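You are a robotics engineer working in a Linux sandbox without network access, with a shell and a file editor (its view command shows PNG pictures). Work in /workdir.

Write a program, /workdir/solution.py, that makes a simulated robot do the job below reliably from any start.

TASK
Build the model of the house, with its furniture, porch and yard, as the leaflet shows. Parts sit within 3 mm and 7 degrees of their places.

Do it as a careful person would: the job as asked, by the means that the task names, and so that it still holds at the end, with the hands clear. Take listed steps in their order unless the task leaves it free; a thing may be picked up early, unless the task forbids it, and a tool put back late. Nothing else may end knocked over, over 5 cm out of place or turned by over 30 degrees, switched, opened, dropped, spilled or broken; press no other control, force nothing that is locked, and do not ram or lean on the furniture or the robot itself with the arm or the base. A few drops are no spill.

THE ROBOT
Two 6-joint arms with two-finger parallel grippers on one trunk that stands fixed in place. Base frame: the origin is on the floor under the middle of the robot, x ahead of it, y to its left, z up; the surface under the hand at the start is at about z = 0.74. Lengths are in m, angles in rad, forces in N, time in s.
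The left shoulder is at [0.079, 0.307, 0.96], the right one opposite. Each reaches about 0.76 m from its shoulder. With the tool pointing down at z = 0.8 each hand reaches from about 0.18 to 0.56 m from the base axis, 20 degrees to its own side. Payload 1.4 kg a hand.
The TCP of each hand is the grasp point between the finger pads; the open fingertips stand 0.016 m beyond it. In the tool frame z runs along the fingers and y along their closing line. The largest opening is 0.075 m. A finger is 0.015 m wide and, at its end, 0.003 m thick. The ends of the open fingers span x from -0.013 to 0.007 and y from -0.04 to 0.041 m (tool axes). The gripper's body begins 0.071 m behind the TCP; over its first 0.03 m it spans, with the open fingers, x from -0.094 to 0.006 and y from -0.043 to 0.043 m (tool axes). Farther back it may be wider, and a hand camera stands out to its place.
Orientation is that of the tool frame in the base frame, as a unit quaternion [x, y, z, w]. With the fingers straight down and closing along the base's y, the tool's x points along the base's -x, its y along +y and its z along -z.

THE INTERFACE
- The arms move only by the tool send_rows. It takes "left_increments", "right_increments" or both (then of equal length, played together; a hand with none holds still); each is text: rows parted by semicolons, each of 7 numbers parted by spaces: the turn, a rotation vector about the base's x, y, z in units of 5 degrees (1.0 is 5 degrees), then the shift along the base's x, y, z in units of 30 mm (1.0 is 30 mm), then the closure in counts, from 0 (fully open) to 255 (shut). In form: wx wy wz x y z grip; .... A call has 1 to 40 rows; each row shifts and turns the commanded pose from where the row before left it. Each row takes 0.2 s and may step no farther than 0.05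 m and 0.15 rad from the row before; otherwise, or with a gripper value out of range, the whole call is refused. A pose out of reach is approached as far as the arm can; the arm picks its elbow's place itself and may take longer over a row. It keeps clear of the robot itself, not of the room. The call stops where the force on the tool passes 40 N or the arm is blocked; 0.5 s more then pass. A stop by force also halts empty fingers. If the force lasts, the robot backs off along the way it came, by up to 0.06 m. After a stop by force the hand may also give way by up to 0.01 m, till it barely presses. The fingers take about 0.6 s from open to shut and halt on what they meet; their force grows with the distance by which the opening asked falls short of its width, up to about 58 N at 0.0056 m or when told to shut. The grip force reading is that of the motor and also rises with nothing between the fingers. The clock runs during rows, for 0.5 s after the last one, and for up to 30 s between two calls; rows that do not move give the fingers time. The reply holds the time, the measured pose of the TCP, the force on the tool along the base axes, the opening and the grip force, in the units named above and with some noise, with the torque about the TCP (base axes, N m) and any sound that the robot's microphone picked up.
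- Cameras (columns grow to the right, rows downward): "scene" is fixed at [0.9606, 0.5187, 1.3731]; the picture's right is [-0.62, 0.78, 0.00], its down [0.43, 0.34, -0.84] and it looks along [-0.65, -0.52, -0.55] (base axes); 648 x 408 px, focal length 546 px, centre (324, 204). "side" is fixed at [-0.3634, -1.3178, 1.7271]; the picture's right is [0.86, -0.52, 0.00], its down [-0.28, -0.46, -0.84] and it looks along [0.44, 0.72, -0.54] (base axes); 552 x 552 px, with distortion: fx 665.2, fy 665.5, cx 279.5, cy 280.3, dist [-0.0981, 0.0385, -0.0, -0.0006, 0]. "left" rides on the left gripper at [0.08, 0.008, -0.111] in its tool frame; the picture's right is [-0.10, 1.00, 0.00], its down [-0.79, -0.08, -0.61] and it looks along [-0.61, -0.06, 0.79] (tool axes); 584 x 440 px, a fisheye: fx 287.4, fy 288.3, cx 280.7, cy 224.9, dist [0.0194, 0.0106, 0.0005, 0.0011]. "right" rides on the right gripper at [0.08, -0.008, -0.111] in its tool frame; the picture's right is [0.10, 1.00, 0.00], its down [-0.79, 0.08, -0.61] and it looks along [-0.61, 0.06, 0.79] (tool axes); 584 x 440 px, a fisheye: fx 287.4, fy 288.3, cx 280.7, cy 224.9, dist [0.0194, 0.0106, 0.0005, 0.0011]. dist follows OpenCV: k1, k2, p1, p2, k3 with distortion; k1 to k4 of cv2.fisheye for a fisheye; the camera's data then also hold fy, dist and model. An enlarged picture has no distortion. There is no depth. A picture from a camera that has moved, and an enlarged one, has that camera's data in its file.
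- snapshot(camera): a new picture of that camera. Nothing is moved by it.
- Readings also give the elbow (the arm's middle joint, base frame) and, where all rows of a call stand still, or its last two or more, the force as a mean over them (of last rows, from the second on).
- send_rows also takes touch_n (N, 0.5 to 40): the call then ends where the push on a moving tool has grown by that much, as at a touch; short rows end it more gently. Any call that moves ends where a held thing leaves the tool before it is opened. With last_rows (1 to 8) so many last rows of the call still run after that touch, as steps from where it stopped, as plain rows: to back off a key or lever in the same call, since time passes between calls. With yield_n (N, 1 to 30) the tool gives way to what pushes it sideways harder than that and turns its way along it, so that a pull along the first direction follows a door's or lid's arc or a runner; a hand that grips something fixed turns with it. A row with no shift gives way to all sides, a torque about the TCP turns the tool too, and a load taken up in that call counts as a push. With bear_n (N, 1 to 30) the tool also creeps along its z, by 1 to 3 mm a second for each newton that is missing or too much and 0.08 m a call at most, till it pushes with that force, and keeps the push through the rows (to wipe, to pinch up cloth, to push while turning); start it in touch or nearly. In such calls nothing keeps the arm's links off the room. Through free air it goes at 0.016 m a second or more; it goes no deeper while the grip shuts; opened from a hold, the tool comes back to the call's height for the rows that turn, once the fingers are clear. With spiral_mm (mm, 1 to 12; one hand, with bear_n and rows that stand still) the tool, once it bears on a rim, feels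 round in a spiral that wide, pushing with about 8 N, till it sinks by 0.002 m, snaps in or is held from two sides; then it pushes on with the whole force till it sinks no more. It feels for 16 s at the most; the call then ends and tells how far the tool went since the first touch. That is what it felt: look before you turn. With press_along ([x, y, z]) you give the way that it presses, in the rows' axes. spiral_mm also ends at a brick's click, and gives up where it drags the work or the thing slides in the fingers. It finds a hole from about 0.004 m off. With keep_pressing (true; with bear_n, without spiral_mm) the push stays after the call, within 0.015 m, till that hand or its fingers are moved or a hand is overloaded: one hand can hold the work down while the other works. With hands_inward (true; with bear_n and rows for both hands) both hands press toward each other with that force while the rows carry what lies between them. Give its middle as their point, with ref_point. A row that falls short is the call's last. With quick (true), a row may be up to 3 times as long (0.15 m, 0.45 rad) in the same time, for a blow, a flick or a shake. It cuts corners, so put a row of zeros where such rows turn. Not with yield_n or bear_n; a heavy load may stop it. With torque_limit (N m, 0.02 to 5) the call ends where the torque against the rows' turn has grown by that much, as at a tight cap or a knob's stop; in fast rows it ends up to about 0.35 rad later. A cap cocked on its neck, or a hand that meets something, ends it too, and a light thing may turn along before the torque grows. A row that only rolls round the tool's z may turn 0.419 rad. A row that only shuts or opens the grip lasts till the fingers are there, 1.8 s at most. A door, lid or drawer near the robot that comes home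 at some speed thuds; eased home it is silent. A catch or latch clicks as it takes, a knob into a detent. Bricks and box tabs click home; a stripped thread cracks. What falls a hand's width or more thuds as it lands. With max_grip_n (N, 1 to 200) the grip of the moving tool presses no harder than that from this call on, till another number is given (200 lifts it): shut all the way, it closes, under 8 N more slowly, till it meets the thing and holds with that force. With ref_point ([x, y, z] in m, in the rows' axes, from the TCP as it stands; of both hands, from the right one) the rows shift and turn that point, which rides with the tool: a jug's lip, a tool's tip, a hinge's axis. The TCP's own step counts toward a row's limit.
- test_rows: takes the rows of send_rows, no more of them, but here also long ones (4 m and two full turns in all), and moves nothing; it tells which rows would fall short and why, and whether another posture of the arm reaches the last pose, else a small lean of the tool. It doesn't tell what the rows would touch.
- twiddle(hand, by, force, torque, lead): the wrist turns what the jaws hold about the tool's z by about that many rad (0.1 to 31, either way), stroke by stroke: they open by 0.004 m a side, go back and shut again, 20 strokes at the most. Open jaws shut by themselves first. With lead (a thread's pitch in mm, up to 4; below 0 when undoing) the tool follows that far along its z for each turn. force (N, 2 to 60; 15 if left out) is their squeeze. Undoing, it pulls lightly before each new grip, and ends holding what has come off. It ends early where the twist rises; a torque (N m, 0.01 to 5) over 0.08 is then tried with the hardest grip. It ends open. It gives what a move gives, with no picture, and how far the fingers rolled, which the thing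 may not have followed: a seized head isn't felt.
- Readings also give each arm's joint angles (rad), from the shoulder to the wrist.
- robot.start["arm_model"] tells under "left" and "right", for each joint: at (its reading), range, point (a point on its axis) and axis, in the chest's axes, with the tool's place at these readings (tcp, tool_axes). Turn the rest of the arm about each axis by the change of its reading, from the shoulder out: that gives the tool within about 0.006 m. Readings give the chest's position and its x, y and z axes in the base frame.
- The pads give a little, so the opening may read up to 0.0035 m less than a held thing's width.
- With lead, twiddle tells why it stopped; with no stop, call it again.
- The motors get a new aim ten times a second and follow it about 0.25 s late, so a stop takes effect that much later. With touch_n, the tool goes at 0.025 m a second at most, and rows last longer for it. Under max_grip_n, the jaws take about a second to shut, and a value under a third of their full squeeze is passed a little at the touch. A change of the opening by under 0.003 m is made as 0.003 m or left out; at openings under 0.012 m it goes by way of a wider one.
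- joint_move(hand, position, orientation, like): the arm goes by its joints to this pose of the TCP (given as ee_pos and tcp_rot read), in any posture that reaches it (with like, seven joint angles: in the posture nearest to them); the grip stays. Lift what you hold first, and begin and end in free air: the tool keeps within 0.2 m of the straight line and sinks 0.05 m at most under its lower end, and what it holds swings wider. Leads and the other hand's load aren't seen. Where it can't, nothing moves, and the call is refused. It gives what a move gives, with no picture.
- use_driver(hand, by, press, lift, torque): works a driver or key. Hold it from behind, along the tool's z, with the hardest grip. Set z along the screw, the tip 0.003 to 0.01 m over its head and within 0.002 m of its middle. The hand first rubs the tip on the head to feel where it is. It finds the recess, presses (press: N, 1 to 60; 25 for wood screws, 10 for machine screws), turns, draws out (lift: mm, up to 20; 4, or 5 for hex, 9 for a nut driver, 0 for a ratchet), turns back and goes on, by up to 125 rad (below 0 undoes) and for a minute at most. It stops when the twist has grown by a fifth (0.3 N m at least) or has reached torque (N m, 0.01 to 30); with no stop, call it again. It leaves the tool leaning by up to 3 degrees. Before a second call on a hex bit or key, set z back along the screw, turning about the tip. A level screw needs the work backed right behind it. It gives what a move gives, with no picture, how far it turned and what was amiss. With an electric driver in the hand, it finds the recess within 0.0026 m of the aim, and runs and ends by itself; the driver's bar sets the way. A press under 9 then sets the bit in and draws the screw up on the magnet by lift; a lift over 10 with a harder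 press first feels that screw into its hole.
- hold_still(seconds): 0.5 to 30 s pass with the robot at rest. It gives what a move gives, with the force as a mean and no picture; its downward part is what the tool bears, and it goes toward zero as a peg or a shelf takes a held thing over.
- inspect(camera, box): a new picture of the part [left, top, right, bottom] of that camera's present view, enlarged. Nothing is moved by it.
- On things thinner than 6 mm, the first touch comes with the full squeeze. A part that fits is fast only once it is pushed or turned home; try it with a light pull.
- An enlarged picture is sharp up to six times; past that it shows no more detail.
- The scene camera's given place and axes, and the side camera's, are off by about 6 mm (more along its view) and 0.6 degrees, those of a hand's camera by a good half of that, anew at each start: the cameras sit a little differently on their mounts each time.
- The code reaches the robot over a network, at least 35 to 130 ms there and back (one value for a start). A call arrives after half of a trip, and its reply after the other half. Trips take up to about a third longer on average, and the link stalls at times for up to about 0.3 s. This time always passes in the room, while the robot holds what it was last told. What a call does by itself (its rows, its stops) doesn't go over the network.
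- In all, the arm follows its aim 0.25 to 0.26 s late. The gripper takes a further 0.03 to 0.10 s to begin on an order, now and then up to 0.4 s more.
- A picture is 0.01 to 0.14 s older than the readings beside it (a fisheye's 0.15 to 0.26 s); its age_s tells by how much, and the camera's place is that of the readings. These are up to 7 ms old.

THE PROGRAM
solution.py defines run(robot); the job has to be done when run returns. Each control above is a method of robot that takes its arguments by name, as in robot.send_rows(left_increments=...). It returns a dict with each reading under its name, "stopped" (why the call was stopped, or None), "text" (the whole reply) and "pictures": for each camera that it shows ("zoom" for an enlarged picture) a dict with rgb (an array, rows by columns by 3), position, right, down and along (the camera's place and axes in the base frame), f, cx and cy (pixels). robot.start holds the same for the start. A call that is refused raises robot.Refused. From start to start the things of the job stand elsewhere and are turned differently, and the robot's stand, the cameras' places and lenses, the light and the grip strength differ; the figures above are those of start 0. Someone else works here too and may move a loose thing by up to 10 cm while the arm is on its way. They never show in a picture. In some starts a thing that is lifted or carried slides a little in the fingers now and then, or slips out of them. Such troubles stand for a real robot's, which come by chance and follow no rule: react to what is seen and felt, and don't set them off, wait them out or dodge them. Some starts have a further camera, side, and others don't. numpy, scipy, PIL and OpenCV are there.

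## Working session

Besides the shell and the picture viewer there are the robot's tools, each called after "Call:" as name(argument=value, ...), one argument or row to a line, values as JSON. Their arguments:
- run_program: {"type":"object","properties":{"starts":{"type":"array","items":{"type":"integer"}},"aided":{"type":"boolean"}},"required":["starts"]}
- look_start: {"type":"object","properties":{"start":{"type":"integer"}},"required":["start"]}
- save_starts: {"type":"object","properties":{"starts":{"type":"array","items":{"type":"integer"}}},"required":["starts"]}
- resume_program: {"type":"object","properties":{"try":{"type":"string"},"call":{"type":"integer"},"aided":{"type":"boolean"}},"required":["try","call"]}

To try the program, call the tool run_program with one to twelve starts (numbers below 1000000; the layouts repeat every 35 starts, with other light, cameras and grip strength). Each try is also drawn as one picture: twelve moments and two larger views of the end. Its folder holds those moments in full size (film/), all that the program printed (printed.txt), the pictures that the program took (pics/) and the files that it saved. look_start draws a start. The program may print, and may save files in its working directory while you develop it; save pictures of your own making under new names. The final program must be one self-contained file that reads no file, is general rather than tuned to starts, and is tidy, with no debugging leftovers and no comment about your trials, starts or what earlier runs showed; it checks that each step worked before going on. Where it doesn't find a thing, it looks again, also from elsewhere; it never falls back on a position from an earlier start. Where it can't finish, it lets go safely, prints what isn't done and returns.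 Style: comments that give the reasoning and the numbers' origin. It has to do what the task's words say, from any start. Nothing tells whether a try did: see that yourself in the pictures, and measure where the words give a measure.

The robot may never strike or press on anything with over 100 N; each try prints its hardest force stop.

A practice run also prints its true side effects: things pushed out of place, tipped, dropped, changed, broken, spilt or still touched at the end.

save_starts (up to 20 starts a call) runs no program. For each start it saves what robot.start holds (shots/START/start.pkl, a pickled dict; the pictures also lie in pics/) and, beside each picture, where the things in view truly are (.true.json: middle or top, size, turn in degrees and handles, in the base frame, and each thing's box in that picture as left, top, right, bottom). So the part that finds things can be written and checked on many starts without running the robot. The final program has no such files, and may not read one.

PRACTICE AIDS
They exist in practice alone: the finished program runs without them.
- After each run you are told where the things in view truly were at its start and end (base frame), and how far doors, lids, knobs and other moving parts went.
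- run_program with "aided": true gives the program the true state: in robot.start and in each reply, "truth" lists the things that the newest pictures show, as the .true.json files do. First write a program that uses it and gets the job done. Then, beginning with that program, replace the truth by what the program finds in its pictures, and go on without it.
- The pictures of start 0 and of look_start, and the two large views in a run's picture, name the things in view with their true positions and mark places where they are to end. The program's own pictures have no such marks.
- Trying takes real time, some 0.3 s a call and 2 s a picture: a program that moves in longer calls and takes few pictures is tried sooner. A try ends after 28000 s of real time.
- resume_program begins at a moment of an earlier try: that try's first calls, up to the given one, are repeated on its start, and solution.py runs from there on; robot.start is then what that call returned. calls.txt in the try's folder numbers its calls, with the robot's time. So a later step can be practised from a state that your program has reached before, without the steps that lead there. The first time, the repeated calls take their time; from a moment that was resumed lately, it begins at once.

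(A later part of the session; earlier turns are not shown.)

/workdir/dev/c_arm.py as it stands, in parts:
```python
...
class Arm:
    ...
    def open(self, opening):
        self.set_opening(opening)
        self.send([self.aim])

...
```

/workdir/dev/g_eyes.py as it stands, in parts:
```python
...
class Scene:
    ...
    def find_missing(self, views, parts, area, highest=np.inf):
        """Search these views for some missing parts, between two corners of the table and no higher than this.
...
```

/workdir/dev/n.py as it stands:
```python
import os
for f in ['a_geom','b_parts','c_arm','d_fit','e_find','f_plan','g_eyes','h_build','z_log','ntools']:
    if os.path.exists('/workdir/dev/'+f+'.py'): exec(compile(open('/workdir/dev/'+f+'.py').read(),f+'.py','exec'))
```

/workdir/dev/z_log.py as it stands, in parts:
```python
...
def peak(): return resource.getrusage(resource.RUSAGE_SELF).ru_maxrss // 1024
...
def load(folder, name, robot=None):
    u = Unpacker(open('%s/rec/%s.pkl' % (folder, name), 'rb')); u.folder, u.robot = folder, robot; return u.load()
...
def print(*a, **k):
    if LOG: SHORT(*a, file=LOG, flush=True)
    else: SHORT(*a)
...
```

```bash
cd /workdir/dev; cat g_eyes.py
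```

```text
# ----------------------------------------------------------------------------------------------
# The scene: what is known of the room, and the looking that keeps it up to date. Its frame is
# the robot's, except that it is tied to the lawn base, to which the arms are calibrated.
# ----------------------------------------------------------------------------------------------

TOP = Body(Shape([box(3000, 3000, (700, TABLE_TOP / MM))]), np.eye(4))
MAT_TOP, LAWN_TOP = TABLE_TOP + MAT * MM, TABLE_TOP + (MAT + LAWN) * MM
# Until the kit has been looked over, the hands keep above all of it and short of the leaflet.
UNSEEN_KIT = Body(Shape([box(3000, 3000, (700, 865))]), np.eye(4))
UNSEEN_LEAFLET = Body(Shape([box((530, 900), 3000, (700, 1100))]), np.eye(4))
WORKSPACE = np.array([(0.16, -0.62), (0.7, 0.56)])  # the part of the table that the hands can reach
# How far things may be off when a picture is fitted: what lies flat, what is seated, what is loose.
FLAT, SEATED, LOOSE = spread((0.02, 0.02, 0.1), (0.3, 0.3, 0.05)), spread(0.3, 0.3), spread(1.5, 1.5)


def level(T, z):
    return at(T[0, 3] / MM, T[1, 3] / MM, z / MM, np.arctan2(T[1, 0], T[0, 0]) / DEG)


class Scene:
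    def __init__(self, robot):
        self.robot, self.lenses = robot, robot.start['pictures']
        self.arms = left, right = Arm(robot, 'left'), Arm(robot, 'right')
        left.other, right.other = right, left
        self.forget()

    def forget(self):
        """All parts exist from the start, though it isn't known where."""
        for arm in self.arms:
            arm.forget()
        self.tray, self.base = Part(TRAY), Part(BASE)
        self.parts, self.seats = [self.base] + [Part(kind) for kind, _, _ in STEPS], []
        for kind, under, T in STEPS:
            self.seats.append(Seat(kind, T, next(part for part in self.parts if part.kind is under), GATES.get(kind),
                                   next((seat for seat in self.seats if seat.kind is under), None)))
        self.doubts, self.leaflet, self.unseen = {}, UNSEEN_LEAFLET, [UNSEEN_KIT]
        self.overview = None  # the fixed camera's last whole view

    @property
    def things(self):
        """All whose place is known. What sits on a lost part has gone with it."""
        return [thing for thing in (TOP, self.tray, *self.parts) if not any(body.lost for body in thing.lineage())]

    @property
    def missing(self):
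        return sorted((part for part in self.parts if part.lost), key=lambda part: -part.shape.radius)

    @property
    def doubtful(self):
        """The things that didn't show where they should, or may have been pushed."""
        return [thing for thing in self.things if thing in self.doubts]

    def riders(self, part):
        """The part and all that sits on it."""
        return [rider for rider in self.parts if part in rider.lineage() and (rider is part or not rider.lost)]

    def whole(self, part):
        """The part and all that sits on it as one kind, to be searched for."""
        pieces = [(inv(part.T) @ rider.T, rider.shape) for rider in self.riders(part) if rider is not part]
        if not pieces:
            return part.kind
        solids = [Solid(apply(T, solid.corners) / MM, solid.colour) for T, shape in pieces for solid in shape.solids]
        lines = [np.r_[apply(T, line[:2]), line[2:] @ T[:3, :3].T]
                 for T, shape in [(np.eye(4), part.shape), *pieces] for line in shape.edges[shape.painted]]
        return Kind(part.kind.name, Shape(part.shape.solids + solids, lines, part.shape.patches), 1, [])

    def sitter(self, seat):
        return next((part for part in self.things if part.parent is seat.parent and part.kind is seat.kind and seat.holds(part)), None)

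    def place(self, part, T):
        """Take note of where a part stands: in a seat, or loose."""
        if part is self.base and not self.tray.lost:
            T = self.tray.T @ level(inv(self.tray.T) @ T, LAWN * MM)
        part.attach(None, T)
        part.attach(next((seat.parent for seat in self.seats if seat.kind is part.kind and seat.parent in self.things and seat.holds(part)), None))
        part.lost = False
        for rider in self.riders(part):
            self.doubts.pop(rider, None)

    def obstacles(self, *but):
        bodies = [thing for thing in self.things if thing not in but] + [self.leaflet, *self.unseen]
        if self.base.placed and (self.base.lost or self.base in self.doubts):
            # The house may stand anywhere within 10 cm of where it stood.
            top = max(rider.corners[:, 2].max() for rider in self.riders(self.base))
            bodies.append(Body(Shape([box(460, 400, (700, top / MM))]), level(self.base.T, 0)))
        return bodies

    def own_bodies(self):
        """The robot as it stands at this moment."""
        return TRUNK + [Body(body.shape, body.local, body.parent) for arm in self.arms for body in (*arm.links, arm.hand)]

    def go(self, arm, goal):
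        """Go to these joint angles through free air."""
        for q in route(arm, goal, self.obstacles(arm.load) + arm.other.bodies()):
            arm.trail.append(arm.q)
            arm.follow([q])
        arm.free_lag = arm.lag

    def park(self, arm):
        if not arm.parked:
            self.go(arm, PARKED)

    def travel(self, arm, goal):
        """As go, but the other arm makes way if it has to."""
        ahead = np.linspace(arm.q, goal, 12)[1:]
        if not (arm.other.load or arm.other.parked):
            if arm.clearance(ahead, WIDEST, arm.other.bodies(), arm.cargo).min() > MARGIN:
                with contextlib.suppress(NoWay):
                    return self.go(arm, goal)
            self.park(arm.other)
        return self.go(arm, goal)

    def face(self, arms, target, eyes, subject=None, others=(), bearing=CLEAR_VIEW):
        """Turn the camera of one of these arms to target, from another side than these eyes. That arm, or None.

        subject is a body that should show well. others are in the way besides the things.
        """
        choices = []
        for arm in arms:
            obstacles = self.obstacles(arm.load) + list(others) + (arm.other.bodies() if arm.other.load else [])
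            q = viewpoints(arm, target, (0.24, 0.3, 0.37), obstacles, bearing)
            if len(q):
                cameras = arm.cameras(q)
                sight = unit(target - cameras[:, :3, 3])
                novelty = np.min([np.full(len(q), 1.2)] + [angle(sight, unit(target - eye[:3, 3])) + 0.3 * angle(cameras[:, :3, 0], eye[:3, 0])
                                                           for eye in eyes], 0)
                # From 35 degrees off the vertical, tops and sides show about equally well.
                worth = (novelty - (angle(sight, -Z) - 35 * DEG) ** 2 - 0.1 * length((q - arm.q) * LEVERS)
                         - length(target - cameras[:, :3, 3]) - 2 * bool(arm.load))
                # The robot's platform must not stand between, nor close beside the line of sight.
                lines = target - sight[:, None] * np.linspace(0.03, 0.24, 8)[:, None]
                worth -= 3 * (gaps(lines, 0, TRUNK).min(1) < 0.015)
                best = np.argsort(-worth)
                best = best[np.unique(np.round(cameras[best, :3, 3] / 0.03), axis=0, return_index=True)[1]]
                choices += [(worth[i], arm, q[i], cameras[i, :3, 3]) for i in best]
        choices = sorted(choices, key=lambda choice: -choice[0])[:60]
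        if subject:
            # What the last view tells least is how far along it, across the table, a thing is.
            blind = unit((target - eyes[-1][:3, 3]) * (1, 1, 0.2)) if eyes else Z
            screens = [thing for thing in self.things if getattr(thing, 'kind', None) is not subject.kind or not subject.near(thing)]
            screens += TRUNK + [body for body in others if not isinstance(body, Keepout)]
            choices.sort(key=lambda choice: -0.5 * choice[0] - np.log(1 + telling(choice[3], subject, screens, blind)))
        for _, arm, q, _ in choices[:3]:
            try:
                self.travel(arm, q)
                return arm
            except NoWay:
                continue
        return None

    def pictures(self, arms, points=None, border=0.03):
        """New views from these hands, enlarged to the points and a border round them if that shows more."""
        replies = []
        for arm in arms:
            arm.update()
            frame = None if points is None else View(self.lenses[arm.name], arm.camera).frame(points, border)
            replies.append(self.robot.inspect(camera=arm.name, box=frame) if frame else self.robot.snapshot(camera=arm.name))
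        return [View(*reply['pictures'].values(), arm.camera, self.own_bodies()) for arm, reply in zip(arms, replies)]

    def steady(self, view):
        """The prior of a camera that was fitted to the base before, and has not moved."""
        return view.camera.local, spread(0.4, 2, view.eye - self.base.middle)

    def overlook(self, points):
        """An enlarged view of these points from the fixed camera; none if that can't be fitted to what stands there."""
        frame = self.overview.frame(points, 0.04)
        reply = self.robot.inspect(camera='scene', box=frame) if frame else self.robot.snapshot(camera='scene')
        view = View(*reply['pictures'].values(), Body(FAR_FIELD, self.overview.camera.local), [*self.own_bodies(), self.leaflet])
        standing = [thing for thing in self.things[1:] if not any(thing is arm.load for arm in self.arms)]
        if self.locate(view, standing, self.steady(view), 6 * MM) < SHOWN:
            return []
        self.overview.camera = view.camera
        return [view]

    def refit(self, views, part, doubt):
        """Fit a part that may be this far off to views whose cameras are known. Its support."""
        things = self.things
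        for view in views:
            view.claim([thing for thing in things[1:] if thing is not part], things)
        return best_fit([(view, part) for view in views], things, part, doubt) if views else UNTOLD

    def face_about(self, views, part):
        """Turn a part that has a front round, if it shows better so; says whether. What is alike both ways cancels out."""
        if len(part.kind.turns) > 1 or part is self.base or len(self.riders(part)) > 1:
            return False
        T, results = part.local, []
        for part.local in (T, T @ at(yaw=180)):
            matches = fit([(view, part) for view in views], self.things, {part: (part.local, LOOSE)}, 2 * MM)[0]
            results.append((sum(m.support() - UNTOLD * m.count for m in matches), part.local))
        turned = results[1][0] > results[0][0] + 3
        part.local = results[1][1] if turned else T
        return turned

    def locate(self, view, bodies, prior, reach):
        """Fit a camera to known bodies; their support. If that is poor, it may be off by more than its prior has it."""
        camera, things, pairs = view.camera, self.things, [(view, body) for body in bodies]
        view.claim([], [])
        matches = fit(pairs, things, {camera: prior}, reach)[0]
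        T, plain = camera.local, support(matches)
        if matches and plain < PLAIN:
            camera.local = prior[0]
            shown = best_fit([(view, m.body) for m in matches], things, camera, prior[1] + spread(0.2, 1.2))
            if shown > max(plain + 0.04, SHOWN):
                return shown
            camera.local = T
        return plain

    def measure(self, views, subject=None, doubt=None, keep=(), reach=3 * MM):
        """Fit the hands' cameras, a subject and all else that shows to new views. Says whether the subject showed.

        The arms learn from it. Bystanders may give a little, but only those in keep stay so; if they
        don't show where they should, they are noted as doubtful.
        """
        arms, things = [arm for arm in self.arms if any(view.camera is arm.camera for view in views)], self.things
        bystanders = [thing for thing in things[1:] if thing is not subject and self.doubts.keys().isdisjoint(thing.lineage())]
        priors = {thing: (thing.local, FLAT if thing in (self.tray, self.base) else SEATED if thing.seated else LOOSE) for thing in bystanders}
        priors |= {view.camera: self.steady(view) for view in views} | {arm.camera: arm.calibration.predict()[:2] for arm in arms}
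        # First the cameras, so that it is known which edges are the bystanders'.
        for view in views:
            self.locate(view, bystanders, priors[view.camera], reach)
        matches, covariances = fit(list(itertools.product(views, bystanders)), things, priors, 2.5 * MM)
        if subject:
            priors[subject] = subject.local, doubt
            self.refit(views, subject, doubt)
            matches, covariances = fit([(m.view, m.body) for m in matches] + [(view, subject) for view in views], things, priors, 1.5 * MM)
        shown = not subject or support(matches, subject) > subject.bar
        self.doubts |= {thing: support(matches, thing) for thing in bystanders if thing is not self.tray and support(matches, thing) < thing.alarm}
        sound = shown and not (self.base in bystanders and self.base in self.doubts)
        for body, (local, _) in priors.items():
            if not (shown if body is subject else sound) or (body in bystanders and body not in (self.tray, self.base, *keep)):
                body.local = local
        for arm in arms if sound else ():
            arm.calibration.learn(arm.camera.local, covariances[arm.camera])
        return shown

    def look_over(self, places, views, part=None):
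        """Add a view of each of these places to views; enlarged, if it is for the sake of a part."""
        for place in places:
            arm = self.face(self.arms, place, [view.camera.T for view in views[-3:]], part)
            if arm:
                views += self.pictures([arm], part.corners if part else None, 0.06)
                self.measure(views[-1:], reach=6 * MM)
        return views

    # ---- The first look round ----

    def search_base(self, view, seeds=None):
        """The base's score and pose as one view has it, with the camera up to some degrees off."""
        search = Search([view], [TOP])
        if seeds is None:
            seeds = search.seeds(BASE, BASE.rests[:1], grid(BASE.shape, (0.2, -0.3), (0.6, 0.2)) + Z * MAT * MM)
        return search.best(BASE.shape, seeds, six((2, 2, 3), 8), 8 * MM)

    def set_base(self, rough):
        """The fixed camera knows its place better than a raw hand does: if it agrees, it sets the frame."""
        score, T = self.search_base(self.overview)
        agrees = score > FOUND and np.all(np.abs(difference(T, rough)) < six(12, 70))
        self.place(self.base, level(T if agrees else rough, LAWN_TOP))
        if agrees:
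            self.overview.camera.local = self.base.T @ inv(T) @ self.overview.camera.local

    def sees_base(self, views, reach):
        """Measure while the base is all that is known, and so fixes the frame. Says whether it showed."""
        T, self.base.alarm = self.base.T, SHOWN
        self.measure(views, reach=reach)
        self.base.local, self.base.alarm = T, GONE
        return self.doubts.pop(self.base, None) is None

    def calibrate(self, arm):
        """Views of the base from all round, until five have taught the arm where it truly is."""
        eyes, good = [], []
        while len(good) < 5:
            known = not self.base.lost
            if len(eyes) > 11 or not self.face([arm], self.base.middle if known else np.array([0.37, -0.06, LAWN_TOP]), eyes):
                raise Trouble(f'the {arm.name} hand cannot see the lawn base')
            view, = self.pictures([arm])
            camera, doubt, _ = arm.calibration.predict()
            eyes.append(camera)
            score, T = self.search_base(view, camera @ inv(scattered(camera, 2 * doubt, 2500)) @ self.base.T if good else None)
            if score > FOUND:
                if not known:
                    self.set_base(T)
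                view.camera.local = self.base.T @ inv(T) @ camera
                if self.sees_base([view], 2.5 * MM):
                    good.append(view)
        return good

    def measure_fingers(self, arm):
        """The camera's mount is off by up to a centimetre; its own fingers, narrow and wide, tell how."""
        given, eyes, results = arm.hand.local, [], []
        doubt = spread(0.4, (3, 3, 6))
        # The dark fingers show best against the lawn.
        while len(eyes) < 4 and self.face([arm], self.base.middle, eyes, bearing=BEHIND_FINGERS):
            eyes.append(arm.camera.T)
            camera, hand, pairs = Body(FIELD, np.eye(4)), Body(Shape(finger_solids(14, 7)), given), []
            for opening in (0.014, WIDEST):
                arm.open(opening)
                fingers = Shape(finger_solids(arm.opening / MM, 7))
                view, = self.pictures([arm], apply(arm.hand.T, fingers.corners[fingers.corners[:, 2] > -0.03]), 0.015)
                view.camera, view.blockers = camera, [Body(RAIL, np.eye(4), hand)]
                pairs.append((view, Body(fingers, np.eye(4), hand)))
            results.append((best_fit(pairs, [], hand, doubt), hand.local))
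            if results[-1][0] > 0.9 * PLAIN:
                break
        arm.hand.local = max(results + [(1.1 * GONE, given)], key=lambda result: result[0])[1]

    def find_tray(self, views):
        """The mat lies lengthwise before the robot, under the base."""
        search = Search(views, self.things)
        seeds = pose(p=self.base.T[:3, 3] - Z * LAWN * MM) @ lattice(np.arange(-90, 91, 9), np.arange(-120, 121, 9), np.arange(-15, 16, 1.5))
        scatter = six((0.01, 0.01, 0.8), (5, 5, 0.1))
        _, T = search.best(LOADED_TRAY, seeds, scatter, 6 * MM)
        # Its many parallel edges leave false fits a few millimetres beside the true one.
        beside = T @ at((0, 5, -5, 0, 0), (0, 0, 0, 5, -5))
        score, T = search.polish(LOADED_TRAY, beside, np.diag(scatter ** 2), 3 * MM)
        if score < FOUND / 2:
            raise Trouble('the mat is not to be seen')
        self.tray.local, self.tray.shape, self.tray.lost = T, LOADED_TRAY, False
        self.leaflet = Body(leaflet_shape(110), at(205, 0, -MAT), self.tray)

    def find_leaflet(self, views):
        """If it can't be made out, the hands go on keeping off all the room where it might stand."""
        seeds = self.leaflet.T @ lattice(np.arange(-15, 50, 10), np.arange(-150, 151, 10), np.arange(-10, 11, 2)) @ SHEET_LEAN
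        score, T = Search(views, self.things).best(SHEET, seeds, six((0.01, 0.5, 1), (6, 6, 1)), 7 * MM)
        if score > FOUND:
            self.leaflet = Body(leaflet_shape(10), level(T, TABLE_TOP))

    def tour(self, views):
        """Views of both ends of the mat and of the table beyond them."""
        for side in (-1, 1):
            places = np.array([(-60, 250, 30), (110, 250, 30), (-60, 400, 0), (90, 400, 0), (200, 400, 0)]) * (1, side, 1) * MM
            self.look_over(apply(self.tray.T, places), views)
        return views

    def check_holders(self, views):
        """Tell which of the missing parts stand in the holders."""
        missing, search = self.missing, Search(views, self.things)
        worth = np.zeros((len(SLOTS), len(missing)))
        for row, (kinds, local) in zip(worth, SLOTS):
            for kind in kinds:
                part = Part(kind, local, self.tray)
                # The score knows the colours; the support has every window's edge.
                row[[kind is other.kind for other in missing]] = (search.score(kind.shape, part.T[None], 1.2 * MM)[0] + support(
                    [Matches(view, part, self.things, 1.5 * MM) for view in views], part))
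        for i, j in zip(*linear_sum_assignment(-worth)):
            if worth[i, j] > SHOWN + FOUND / 2:
                self.place(missing[j], self.tray.T @ SLOTS[i][1])

    def survey(self):
        picture = self.robot.snapshot(camera='scene')['pictures']['scene']
        self.overview, views = View(picture, Body(FAR_FIELD, camera_pose(picture)), self.own_bodies()), []
        for arm in self.arms:
            self.park(arm.other)
            views += self.calibrate(arm)
            self.measure_fingers(arm)
        # Both arms have learnt from the same base only if the first still finds it in its place.
        if not (self.face(self.arms[:1], self.base.middle, []) and self.sees_base(self.pictures(self.arms[:1]), 5 * MM)):
            raise Trouble('the lawn base was moved')
        self.find_tray(views)
        self.tour(views)
        # The first views were taken with the arms still poorly known; fit all of them once more, together.
        priors = {view.camera: (view.camera.local, spread(0.3, 2.5)) for view in views} | {self.tray: (self.tray.local, 25 * FLAT)}
        fit(list(itertools.product(views, (self.base, self.tray))), self.things, priors, 3 * MM)
        self.find_leaflet(views)
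        self.check_holders(views)
        self.tray.shape = TRAY.shape
        self.believe(self.find_missing(views, self.missing, WORKSPACE, MAT_TOP + 4 * MM))
        self.unseen = []

    # ---- Finding parts ----

    def confirm(self, part):
        """Some close looks at where a part is thought to be, to measure it afresh. Says whether it is there."""
        views, before = self.look_over([part.middle] * (3 if part.seated else 2), [], part), part.T
        others = [thing for thing in self.things if part not in thing.lineage()]
        score, T = Search(views, others).near(self.whole(part), before, not part.seated and part is not self.base) if views else (0, before)
        there, part.score = score > LIKELY, score
        if part.seated and not part.lost:
            # In the house a part may be hidden or in deep shade. So it stays unless its edges are missing, or show better elsewhere.
            stays, local = self.refit(views, part, part.play), part.local
            part.attach(part.parent, T)
            if not there or self.refit(views, part, SEATED) < stays + 0.08:
                part.local, there = local, stays > GONE + 0.04
            T = part.T
        part.lost = not there
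        if there:
            if part in self.doubts and length(apply(T, part.shape.corners) - apply(before, part.shape.corners)).max() < 2 * MM:
                part.alarm = min(part.alarm, self.doubts[part] - 0.03)  # a false alarm: this part just shows poorly
            self.place(part, T)
            if self.face_about(views, part):
                self.place(part, part.T)
            part.searches = 0
        return there

    def find_missing(self, views, parts, area, highest=np.inf):
        """Search these views for some missing parts, between two corners of the table and no higher than this.

        Upright comes before lying, and the likeliest places first. Each find is to get a closer look. One that
        stays faint may be a mere likeness, so the search goes on; those are returned as (score, part, pose).
        """
        search, hunches = Search(views, self.things), []
        upright, lying = slice(1), slice(1, None)
        for rests, some in (*itertools.product((upright, lying), (slice(700), slice(700, 3500))), (upright, slice(3500, 8000))):
            guesses = {}
            for part in [part for part in parts if part.lost and (rests is upright or part is not self.base)]:
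                kind = self.whole(part)
                places = grid(kind.shape, *area)
                places = places[(search.ground(places) < highest) & (gaps(places + Z * 0.02, 0, [self.leaflet]) > 0)]
                places = search.likely(kind.shape, places)[some]
                score, T = search.find(kind, kind.rests[rests], places) if len(places) else (0, None)
                if score < FOUND or np.any((T[:2, 3] < WORKSPACE[0]) | (T[:2, 3] > WORKSPACE[1])):
                    continue
                if score > SURE and not part.placed:
                    self.place(part, T)
                    self.doubts[part] = 1
                    search.add(part)
                else:
                    guesses[score] = part, T
            for _, (part, T) in sorted(guesses.items(), reverse=True):
                was = part.parent, part.local, True
                part.attach(None, T)
                there = search.sound(part.shape, T[None])[0] > 0.5 and self.confirm(part)
                if there and part.score > SURE:
                    for rider in self.riders(part):
                        search.add(rider)
                else:
                    hunches += [(part.score, part, part.T)] * bool(there)
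                    part.parent, part.local, part.lost = was
        return hunches

    def believe(self, hunches):
        """A part that shows plainly nowhere is taken to be where it showed best."""
        for score, part, T in sorted(hunches, key=lambda hunch: -hunch[0]):
            if part.lost and Search([], self.things).sound(part.shape, T[None])[0] > 0.5:
                self.place(part, T)
                part.score = score

    def seek(self):
        """Look for the missing parts round where they were last, then all over the table."""
        self.unseen, hunches = [UNSEEN_KIT], []
        try:
            for arm in self.arms:
                self.park(arm)
            for part in self.missing:
                part.searches += 1
                if part.placed and part.lost:
                    middle = np.r_[part.middle[:2], MAT_TOP].clip((*WORKSPACE[0], 0), (*WORKSPACE[1], 1))
                    # Things are moved by up to 10 cm, and bounce about as far.
                    views = self.look_over(middle + np.array([(1, 1, 0), (-1, -1, 0), (1, -1, 0), (-1, 1, 0)]) * 0.04, [])
                    hunches += self.find_missing(views, [part], middle[:2] + np.array([[-0.14], [0.14]]))
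            if self.missing:
                views = self.tour(self.look_over(apply(self.tray.T, np.array([(0, -100, 0), (0, 100, 0)] * 2) * MM), []))
                hunches += self.find_missing(views, self.missing, WORKSPACE)
        finally:
            self.unseen = []
        self.believe(hunches)
        for part in self.missing:
            if part.seated:  # it is nowhere else, so it is still in its seat and only shows poorly
                self.place(part, part.T)
                part.alarm = 0

    def inspect(self):
        """Look the house over from all round. What doesn't show where it should, or shows better elsewhere, is doubted."""
        house = self.riders(self.base)[1:]
        views = self.look_over([np.mean([part.middle for part in house], 0)] * 5, [])
        for part in house if self.base not in self.doubts else ():
            local, best = part.local, self.refit(views, part, part.play)
            part.local = local
            plain = support(fit([(view, part) for view in views], self.things, {part: (local, SEATED)}, 1.2 * MM)[0])
            if plain < SHOWN:
                part.local = local
            if plain < part.alarm + 0.04 or best > max(plain + 0.07, SHOWN):
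                self.doubts[part] = 1
```

```bash
cd /workdir/dev; cat z_log.py z_run.py | head -210; cat ../runs/034_start131/calls.txt | head -3; ls -la --time-style=full-iso ../runs/034_start131 ../runs/034_start131/rec | tail -8 ; ls -la --time-style=full-iso ../runs/034_start131
```

```text
# ======================= dev only =======================
import pickle, time, io, traceback, weakref, resource
def peak(): return resource.getrusage(resource.RUSAGE_SELF).ru_maxrss // 1024
np.set_printoptions(precision=2, suppress=True, linewidth=200)
def d6(d): return (d / six(1, 1)).round(1)
def p6(T): return '(%.1f %.1f %.1f yaw %.1f lean %.1f)' % (*(T[:3, 3] / MM), np.degrees(np.arctan2(T[1, 0], T[0, 0])), np.degrees(angle(T[:3, 2], Z)))
def name_of(b): return getattr(getattr(b, 'kind', None), 'name', 'cam' if b.shape in (FIELD, FAR_FIELD) or b.shape is None else 'body').replace(' ', '_')[:9]
SHARED = {n: v for n, v in globals().items() if isinstance(v, (Kind, Body, Shape))}
SHARED |= {n + '.shape': v.shape for n, v in SHARED.items() if isinstance(v, (Kind, Body))}
SHARED |= {'TRUNK%d' % i: b for i, b in enumerate(TRUNK)} | {'LINK%d' % i: b for i, b in enumerate(LINK_SHAPES)} | {'hand%d' % i: hand_shape(i) for i in range(77)}
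SHARED_ID = {id(v): n for n, v in SHARED.items()}
class Packer(pickle.Pickler):
    def persistent_id(self, o):
        if isinstance(o, Recorder): return 'ROBOT'
        if isinstance(o, np.ndarray) and o.ndim == 3 and o.size > 100000: return ('pic', PICS[id(o)][0]) if id(o) in PICS else ('drop', 0)
        return SHARED_ID.get(id(o))
    def reducer_override(self, o):
        if type(o) in CLASSES.values(): return (object.__new__, (type(o),), {k: v for k, v in o.__dict__.items() if k not in ('image', 'claims')} | ({'claims': None, 'claimers': []} if isinstance(o, View) else {}))
        return NotImplemented
class Unpacker(pickle.Unpickler):
    folder, robot = '.', None
    def persistent_load(self, n):
        if n == 'ROBOT': return self.robot
        if isinstance(n, tuple):
            if n[0] != 'pic': return None
            a = cv2.imread('%s/rec/%03d.png' % (self.folder, n[1]))[..., ::-1].copy(); return a
        return SHARED[n]
    def find_class(self, module, name):
        return CLASSES[name] if name in CLASSES else super().find_class(module, name)
CLASSES = {n: v for n, v in globals().items() if isinstance(v, type) and v.__module__ == Body.__module__ and n not in ('Packer', 'Unpacker')}
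import sys, types, os
sys.modules['devclasses'] = types.ModuleType('devclasses')
for n, v in CLASSES.items(): v.__module__ = 'devclasses'; setattr(sys.modules['devclasses'], n, v)
PICS = {}
def dump(o, name):
    with open('rec/%s.pkl' % name, 'wb') as f: Packer(f).dump(o)
def load(folder, name, robot=None):
    u = Unpacker(open('%s/rec/%s.pkl' % (folder, name), 'rb')); u.folder, u.robot = folder, robot; return u.load()
class Recorder:
    def __init__(self, robot):
        os.makedirs('rec', exist_ok=True); self.robot, self.start, self.Refused, self.calls, self.moves, self.t = robot, robot.start, robot.Refused, 0, [], 0
        self.keep(robot.start)
    def keep(self, r):
        self.last = r
        for p in r.get('pictures', {}).values():
            p['rgb'] = np.asarray(p['rgb']); n = LAST['pics'] = LAST.get('pics', -1) + 1; PICS[id(p['rgb'])] = (n,); weakref.finalize(p['rgb'], PICS.pop, id(p['rgb']), None); cv2.imwrite('rec/%03d.png' % n, p['rgb'][..., ::-1])
    def __getattr__(self, name):
        def call(**k):
            r = getattr(self.robot, name)(**k); self.calls += 1; self.keep(r)
            self.moves.append((name, k, {a: b for a, b in r.items() if a != 'pictures'}))
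            extra = [l for l in r['text'].split('\n') if any(w in l.lower() for w in ('sound', 'hear', 'thud', 'click'))]
            if r['stopped'] or extra: both('  !! call', self.calls, r['stopped'], extra)
            return r
        return call
def wrap(owner, name):
    def deco(f):
        old = owner[name] if isinstance(owner, dict) else getattr(owner, name)
        new = lambda *a, **k: f(old, *a, **k)
        owner.__setitem__(name, new) if isinstance(owner, dict) else setattr(owner, name, new)
    return deco
LAST = {}
SHORT = print
LOG = None
def print(*a, **k):
    if LOG: SHORT(*a, file=LOG, flush=True)
    else: SHORT(*a)
def both(*a): SHORT(*a); LOG and print(*a)
@wrap(globals(), 'fit')
def _(old, pairs, others, priors, reach):
    pairs = list(pairs); bodies = dict.fromkeys(b for v, b in pairs); m, c = old(pairs, others, priors, reach)
    LAST.update(m=m, c=c, d={b: difference(b.local, T) for b, (T, _) in priors.items()}, s={b: support(m, b) for b in bodies}, k={b: sum(x.count for x in m if x.body is b) for b in bodies}); return m, c
def calls(self): return getattr(self.robot, 'calls', 0)
@wrap(Scene, 'measure')
def _(old, self, views, subject=None, doubt=None, keep=(), reach=3 * MM):
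    n = [PICS.get(id(v.rgb), (-1,))[0] for v in views]; t = time.time(); before = set(self.doubtful)
    LAST['n'] = LAST.get('n', 0) + 1
    if LOG: dump((self, (views, subject, doubt, keep, reach)), 'm%03d' % LAST['n'])
    ok = old(self, views, subject, doubt, keep, reach)
    print('  m%d c%d p%s %s %.1fs' % (LAST['n'], calls(self), n, 'ok' if ok else 'FAILED', time.time() - t), *('%s %.2f/%d' % (name_of(b), s, LAST['k'][b]) for b, s in LAST['s'].items() if b is subject or (b is self.base and s) or (LAST['k'][b] > 60 and s < .4)),
          '|', *('%s%s' % (name_of(b), d6(d)) for b, d in LAST['d'].items() if b is subject or b.shape in (FIELD, FAR_FIELD) or b.shape is None), *(['DOUBT'] + ['%s:%.2f' % (name_of(b), self.doubts[b]) for b in set(self.doubtful) - before] if set(self.doubtful) - before else []))
    return ok
@wrap(Scene, 'inspect')
def _(old, self):
    print(' INSPECT c%d' % calls(self)); LAST['refits'] = True
    try: old(self)
    finally: LAST['refits'] = False
@wrap(Scene, 'refit')
def _(old, self, views, part, doubt):
    T = part.T; s = old(self, views, part, doubt)
    if LAST.get('refits'): print('   refit', name_of(part), '%.2f' % s, d6(difference(part.T, T)), *('misfit %.1f %.1f' % tuple(np.divide(seat.misfit(part), (MM, DEG))) for seat in self.seats if self.sitter(seat) is part))
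    return s
@wrap(Scene, 'locate')
def _(old, self, view, bodies, prior, reach):
    LAST['best'] = []; log = []; inner = globals()['best_fit']
    def spy(pairs, others, body, cov): log.append(support(LAST['m'])); log.append(nudged(prior[0], LAST['d'][body])); return inner(pairs, others, body, cov)
    globals()['best_fit'] = spy
    try: r = old(self, view, bodies, prior, reach)
    finally: globals()['best_fit'] = inner
    if log and LAST['best'][0] > log[0] + .04: print('   locate %.2f -> %.2f' % (log[0], LAST['best'][0]), d6(difference(view.camera.local, log[1])))
    if view.camera.shape is FAR_FIELD: print('   fixed %.2f' % r, d6(difference(view.camera.local, prior[0])))
    return r
@wrap(Scene, 'find_leaflet')
def _(old, self, views):
    old(self, views); print('  leaflet', p6(inv(self.tray.T) @ self.leaflet.T), 'found' if self.leaflet.parent is None else 'NOT FOUND')
@wrap(Scene, 'check_holders')
def _(old, self, views):
    if LOG: dump((self, views), 'holders')
    old(self, views)
@wrap(Handler, 'way_in')
def _(old, self, *a):
    T = old(self, *a)
    if length(T[:3, 3]) > 1e-5: print('   way_in', (T[:3, 3] / MM).round(1))
    return T
@wrap(Handler, 'reseat')
def _(old, self, seat, part):
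    m = lambda: '%.1f %.1f' % tuple(np.divide(seat.misfit(part), (MM, DEG)))
    both(' RESEAT c%d' % calls(self), name_of(part), m()); LAST['seat'] = seat, seat.way_round(part), part
    try: return old(self, seat, part)
    finally: LAST['seat'] = None; print('  result misfit', m())
@wrap(Scene, 'search_base')
def _(old, self, view, seeds=None):
    s, T = old(self, view, seeds); print('  base search %.2f' % s, p6(T)); return s, T
@wrap(Scene, 'measure_fingers')
def _(old, self, arm):
    before = arm.hand.local; LAST['best'] = []; old(self, arm); print('  fingers', arm.name, np.array(LAST['best']), d6(difference(inv(arm.hand.local), inv(before))))
@wrap(globals(), 'best_fit')
def _(old, *a):
    s = old(*a); LAST.setdefault('best', []).append(s); return s
@wrap(Scene, 'find_tray')
def _(old, self, views):
    old(self, views); print('  tray', p6(self.tray.T))
@wrap(Scene, 'find_missing')
def _(old, self, *a):
    if LOG: LAST['f'] = LAST.get('f', 0) + 1; dump((self, a), 'find%d' % LAST['f'])
    print(' find_missing', LAST.get('f'), *map(name_of, self.missing)); r = old(self, *a); print(' still missing', *map(name_of, self.missing), 'hunches', *('%s %.2f' % (name_of(p), s) for s, p, T in r)); return r
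@wrap(Search, 'find')
def _(old, self, kind, rests, places):
    t = time.time(); s, T = old(self, kind, rests, places); print('  find', kind.name, len(rests), len(places), '%.2f' % s, p6(T), '%.1fs' % (time.time() - t)); return s, T
@wrap(Search, 'near')
def _(old, self, kind, T0, loose):
    t = time.time(); s, T = old(self, kind, T0, loose); print('  near', kind.name, '%.2f' % s, p6(T), d6(difference(T, T0)), '%.1fs' % (time.time() - t)); return s, T
@wrap(Scene, 'confirm')
def _(old, self, part):
    print(' confirm', name_of(part), p6(part.T)); LAST['confirms'] = LAST.get('confirms', 0) + 1; LAST['refits'] = True
    try: r = old(self, part)
    finally: LAST['refits'] = False
    print('  there' if r else '  NOT THERE', 'seated' if part.seated else ''); return r
def err(arm, goal): return d6(difference(arm.hand.T @ pose(p=Z * .009), goal @ pose(p=Z * .009)))
@wrap(Arm, 'glide')
def _(old, self, goal, *a, **k):
    d = length(goal[:3, 3] - self.hand.T[:3, 3]) / MM; ok = old(self, goal, *a, **k); ok or print('   PRESSING c%d' % calls(self)); print('   %s c%d %.0f' % ('fix' if a else 'glide', calls(self), d), err(self, goal), 'lead', ((self.aim - self.q) * 1e3).round().astype(int), 'F', np.round(self.robot.last[self.name + '_ft_force']).astype(int)); return ok
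@wrap(Arm, 'send')
def _(old, self, aims, *a, **k):
    old(self, aims, *a, **k); LAST.setdefault('sends', []).append((self.name, np.array(aims), self.q, self.trend, bool(self.load), calls(self)))
@wrap(Arm, 'shut')
def _(old, self, force):
    T = self.hand.T; old(self, force); print('   shut %.1f' % (self.opening / MM), self.robot.last[self.name + '_grip_force'], err(self, T))
@wrap(Scene, 'travel')
def _(old, self, arm, goal):
    n, t = calls(self), time.time(); old(self, arm, goal); print('   travel', arm.name, calls(self) - n, '%.1fs' % (time.time() - t), err(arm, arm.tool(goal)))
@wrap(Handler, 'take')
def _(old, self, arm, part, grasp, width):
    print(' TAKE c%d' % calls(self), arm.name, name_of(part), p6(part.T), 'width %.1f lean %.0f' % (width / MM, angle((part.T @ grasp)[:3, 2], -Z) / DEG), (apply(grasp, Z * .009) / MM).round()); old(self, arm, part, grasp, width)
@wrap(Handler, 'put')
def _(old, self, arm, seat, turn):
    part = arm.load; print(' PUT c%d' % calls(self), arm.name, name_of(part), 'seat' if seat in self.seats else 'SPOT', p6(seat.T), 'lean %.0f' % (angle((seat.T @ turn @ inv(part.local))[:3, 2], -Z) / DEG)); LAST['seat'] = seat, turn, part
    try: old(self, arm, seat, turn)
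    finally: LAST['seat'] = None
    print('  result', d6(difference(inv(seat.T) @ part.T, turn)), 'misfit %.1f %.1f' % tuple(np.divide(seat.misfit(part), (MM, DEG))))
@wrap(Scene, 'measure')
def _(old, self, *a, **k):
    ok = old(self, *a, **k)
    if LAST.get('seat'): seat, turn, part = LAST['seat']; print('     rel', d6(difference(inv(seat.T) @ part.T, turn)))
    return ok
@wrap(Builder, 'step')
def _(old, self):
    if LOG: dump(self, 's%04d' % calls(self))
    print('STEP c%d t%.0f mem %d' % (calls(self), time.time() - LAST.get('t0', 0), peak()))
    if LAST.get('until') and LAST['until'](self): return False
    try: return old(self)
    except Trouble as e: both('TROUBLE c%d step %d' % (calls(self), len(self.done) + 1), e); raise
    except ValueError: both('VALUEERROR', traceback.format_exc()[-600:]); raise
RESUME = None
UNTIL = 20
MOST = 2000
real_run = run
def run(robot):
    global LOG
    robot = Recorder(robot); LAST['t0'] = time.time(); LOG = open('log.txt', 'w')
    LAST['until'] = lambda b: UNTIL < 20 and len(b.done) >= UNTIL or robot.calls > MOST
    made = []
    init = Scene.__init__; Scene.__init__ = lambda self, r: (init(self, r), made.append(self))[0]
    try:
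        if RESUME:
            b = load(RESUME[0], 's%04d' % RESUME[1], robot); robot.calls = RESUME[1]; made.append(b); b.build(); b.finish()
        else:
            real_run(robot)
    except Exception: both(traceback.format_exc())
    b = made[0]
    both('seated', sum(bool(b.sitter(s)) for s in b.seats), 'worst', np.max([np.divide(s.misfit(b.sitter(s)), (MM, DEG)) for s in b.seats if b.sitter(s)] + [(0, 0)], 0).round(1), 'confirms', LAST.get('confirms', 0))
    dump(b, 'end')
    pickle.dump((robot.moves, LAST.get('sends')), open('rec/moves.pkl', 'wb')); both('time %.0f calls %d mem %d' % (time.time() - LAST['t0'], robot.calls, peak()))
1 0.2 s snapshot
2 3.4 s send_rows
3 8.8 s send_rows
-rw-r--r-- 1 agent agent  51448 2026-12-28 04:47:38.156986284 +0000 m014.pkl
-rw-r--r-- 1 agent agent  51526 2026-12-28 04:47:42.241642179 +0000 m015.pkl
-rw-r--r-- 1 agent agent  51604 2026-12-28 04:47:44.762158253 +0000 m016.pkl
-rw-r--r-- 1 agent agent  51682 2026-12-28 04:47:47.643935949 +0000 m017.pkl
-rw-r--r-- 1 agent agent  51760 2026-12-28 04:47:51.163935791 +0000 m018.pkl
-rw-r--r-- 1 agent agent  51916 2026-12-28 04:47:54.671935634 +0000 m019.pkl
-rw-r--r-- 1 agent agent  51994 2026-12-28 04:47:58.215820286 +0000 m020.pkl
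-rw-r--r-- 1 agent agent  52072 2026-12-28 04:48:01.867935311 +0000 m021.pkl
total 1704
drwxr-xr-x   5 agent agent    4096 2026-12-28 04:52:22.431923609 +0000 .
drwxr-xr-x 122 agent agent    4096 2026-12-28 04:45:59.667940798 +0000 ..
-rw-r--r--   1 agent agent    1230 1970-01-01 00:00:00.000000000 +0000 calls.txt
drwxr-xr-x   2 agent agent    4096 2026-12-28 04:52:21.727923641 +0000 film
-rw-r--r--   1 agent agent 1555857 1970-01-01 00:00:00.000000000 +0000 film.png
-rw-r--r--   1 agent agent    3876 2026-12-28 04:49:35.843931090 +0000 log.txt
drwxr-xr-x   2 agent agent    4096 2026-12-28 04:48:01.783570104 +0000 pics
-rw-r--r--   1 agent agent       0 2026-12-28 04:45:59.627940800 +0000 printed.txt
drwxr-xr-x   2 agent agent    4096 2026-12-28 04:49:05.035932474 +0000 rec
-rw-r--r--   1 agent agent  156782 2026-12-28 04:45:59.237706948 +0000 solution.py
```

```bash
cd /workdir/dev; cat > k6.py <<'E'
exec(open('n.py').read())
import tracemalloc
sc,a=load(glob.glob('/workdir/runs/'+sys.argv[1])[0],'find1')
print(peak(),len(a[0]))
def watch(owner,name):
    old=getattr(owner,name)
    def f(*a,**k):
        p=peak(); r=old(*a,**k)
        if peak()>p+5: print('   ',name,p,'->',peak())
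        return r
    setattr(owner,name,f)
for n in '__init__ score likely ground seeds sound polish breed add'.split(): watch(Search,n)
sc.confirm=lambda part: False
t=time.time()
sc.find_missing(*a)
print(peak(),time.time()-t)
E
timeout 500 python3 k6.py 034_start131 2>&1 | tail -40; grep -n "def distinct" -A14 d_fit.py a_geom.py; grep -n "def cast" -A22 a_geom.py; grep -n "def gaps" -A22 a_geom.py
```

```text
137 20
 find_missing None roof upper_flo porch_roo table bed sofa
    __init__ 137 -> 367
  find roof 1 700 0.63 (401.4 -374.5 756.8 yaw 4.5 lean 0.5) 1.9s
    score 367 -> 402
    breed 367 -> 402
  find upper floor 1 700 0.64 (233.5 -346.6 756.2 yaw -90.6 lean 0.1) 2.1s
  find porch roof 1 700 0.20 (564.0 -75.9 746.4 yaw 84.5 lean 17.2) 1.7s
  find table 1 700 0.49 (243.4 299.5 757.3 yaw 126.7 lean 0.8) 1.5s
  find bed 1 700 0.54 (441.9 297.9 757.7 yaw 5.0 lean 0.9) 1.6s
  find sofa 1 700 0.44 (343.8 389.4 748.4 yaw -64.6 lean 0.7) 1.6s
    score 402 -> 419
    breed 402 -> 419
  find porch roof 1 2800 0.21 (562.0 -50.6 747.2 yaw 88.4 lean 8.6) 1.8s
    score 419 -> 467
    breed 419 -> 467
  find porch roof 3 700 0.18 (571.4 -79.2 758.4 yaw -105.9 lean 109.5) 2.7s
    score 467 -> 914
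    breed 467 -> 914
  find porch roof 3 2800 0.19 (564.6 -98.1 772.8 yaw -128.0 lean 87.8) 7.1s
  find porch roof 1 4500 0.37 (494.5 421.2 741.1 yaw 50.7 lean 1.9) 2.2s
 still missing hunches
914 29.39989972114563
d_fit.py:233:def distinct(shape, poses, apart, count):
d_fit.py-234-    """The first so many poses that differ from all before them by more than apart."""
d_fit.py-235-    corners = apply(poses, np.array([shape.low, shape.high, (shape.low[0], shape.high[1], shape.low[2])]))
d_fit.py-236-    kept, free = [], np.ones(len(poses), bool)
d_fit.py-237-    while free.any() and len(kept) < count:
d_fit.py-238-        kept.append(free.argmax())
d_fit.py-239-        free &= length(corners - corners[kept[-1]]).max(1) > apart
d_fit.py-240-    return poses[kept]
d_fit.py-241-
d_fit.py-242-
d_fit.py-243-def best_fit(pairs, others, body, covariance):
d_fit.py-244-    """Fit a body that may be off by this much, or, if it doesn't show plainly there, by more. Its support.
d_fit.py-245-
d_fit.py-246-    Parallel edges leave false fits beside the true one, so the fits start from the likeliest of many poses.
d_fit.py-247-    """
194:    def cast(self, origin, rays):
195-        """Where origin + t * ray first meets the shape: t, or inf for a miss."""
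196-        slope = rays @ self.planes[:, :3].T
197-        slope[np.abs(slope) < 1e-12] = 1e-12
198-        t = -(self.planes[:, :3] @ origin + self.planes[:, 3]) / slope
199-        enter = np.maximum.reduceat(np.where(slope < 0, t, -np.inf), self.first, axis=1)
200-        leave = np.minimum.reduceat(np.where(slope > 0, t, np.inf), self.first, axis=1)
201-        return np.where((enter > leave) | (enter < 0), np.inf, enter).min(1)
202-
203-    def colours(self, points):
204-        """The name of the colour at each of these points of the surface."""
205-        heights = np.maximum.reduceat(points @ self.planes[:, :3].T + self.planes[:, 3], self.first, axis=1)
206-        names = np.array([s.colour for s in self.solids], object)[np.abs(heights).argmin(1)]
207-        for low, high, colour in self.patches:
208-            names[np.all((points / MM > low) & (points / MM < high), 1)] = colour
209-        return names
210-
211-    @functools.cache
212-    def edge_samples(self, spacing):
213-        """Points along the edges: place, direction, and the normals of the two faces that meet there."""
214-        a, b = self.edges[:, 0], self.edges[:, 1]
215-        count = np.round(length(b - a) / spacing).astype(int).clip(length(b - a) > 0.3 * spacing, None)
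216-        which = np.repeat(np.arange(len(a)), count)
--
291:    def cast(self, origin, rays):
292-        """As Shape.cast for unit rays in the outer frame; those that pass wide are sorted out first."""
293-        T, t = self.T, np.full(len(rays), np.inf)
294-        offset = apply(T, self.shape.middle) - origin
295-        near = offset @ offset - np.maximum(rays @ offset, 0) ** 2 < self.shape.radius ** 2
296-        if near.any():
297-            t[near] = self.shape.cast((origin - T[:3, 3]) @ T[:3, :3], rays[near] @ T[:3, :3])
298-        return t
299-
300-
301:def cast(bodies, origin, rays):
302-    """How far these unit rays get before they meet one of the bodies."""
303-    return np.min([np.full(len(rays), np.inf)] + [body.cast(origin, rays) for body in bodies], 0)
304-
305-
306-def near_balls(points, radii, bodies, far):
307-    """For each body within far of balls about these points: its number, the numbers of those balls, and their gaps."""
308-    flat = np.ascontiguousarray(points.reshape(-1, 3).T)
309-    radii = np.broadcast_to(radii, points.shape[:-1]).ravel()
310-    low, high = flat - (radii + far), flat + (radii + far)
311-    lowest, highest = low.min(1, initial=np.inf), high.max(1, initial=-np.inf)
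312-    for number, body in enumerate(bodies):
313-        T, corners = body.T, body.corners
314-        first, last = corners.min(0), corners.max(0)
315-        if np.all((lowest < last) & (highest > first)):
316-            near = np.flatnonzero(np.all((low < last[:, None]) & (high > first[:, None]), 0))
317-            yield number, near, body.shape.distance((flat[:, near].T - T[:3, 3]) @ T[:3, :3]) - radii[near]
318-
319-
320-def gaps(points, radii, bodies, far=0.02):
321-    """How far balls about these points stay from the bodies, told up to far."""
322-    result = np.full(points.size // 3, far)
323-    for _, near, gap in near_balls(points, radii, bodies, far):
320:def gaps(points, radii, bodies, far=0.02):
321-    """How far balls about these points stay from the bodies, told up to far."""
322-    result = np.full(points.size // 3, far)
323-    for _, near, gap in near_balls(points, radii, bodies, far):
324-        result[near] = np.minimum(result[near], gap)
325-    return result.reshape(points.shape[:-1])
326-
327-
328-def least_gaps(points, radii, bodies, far=0.04):
329-    """As gaps, but only the least of each row of balls, and for each body by itself."""
330-    result = np.full((len(bodies), len(points)), far)
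331-    for number, near, gap in near_balls(points, radii, bodies, far):
332-        np.minimum.at(result[number], near // points.shape[1], gap)
333-    return result.T
```

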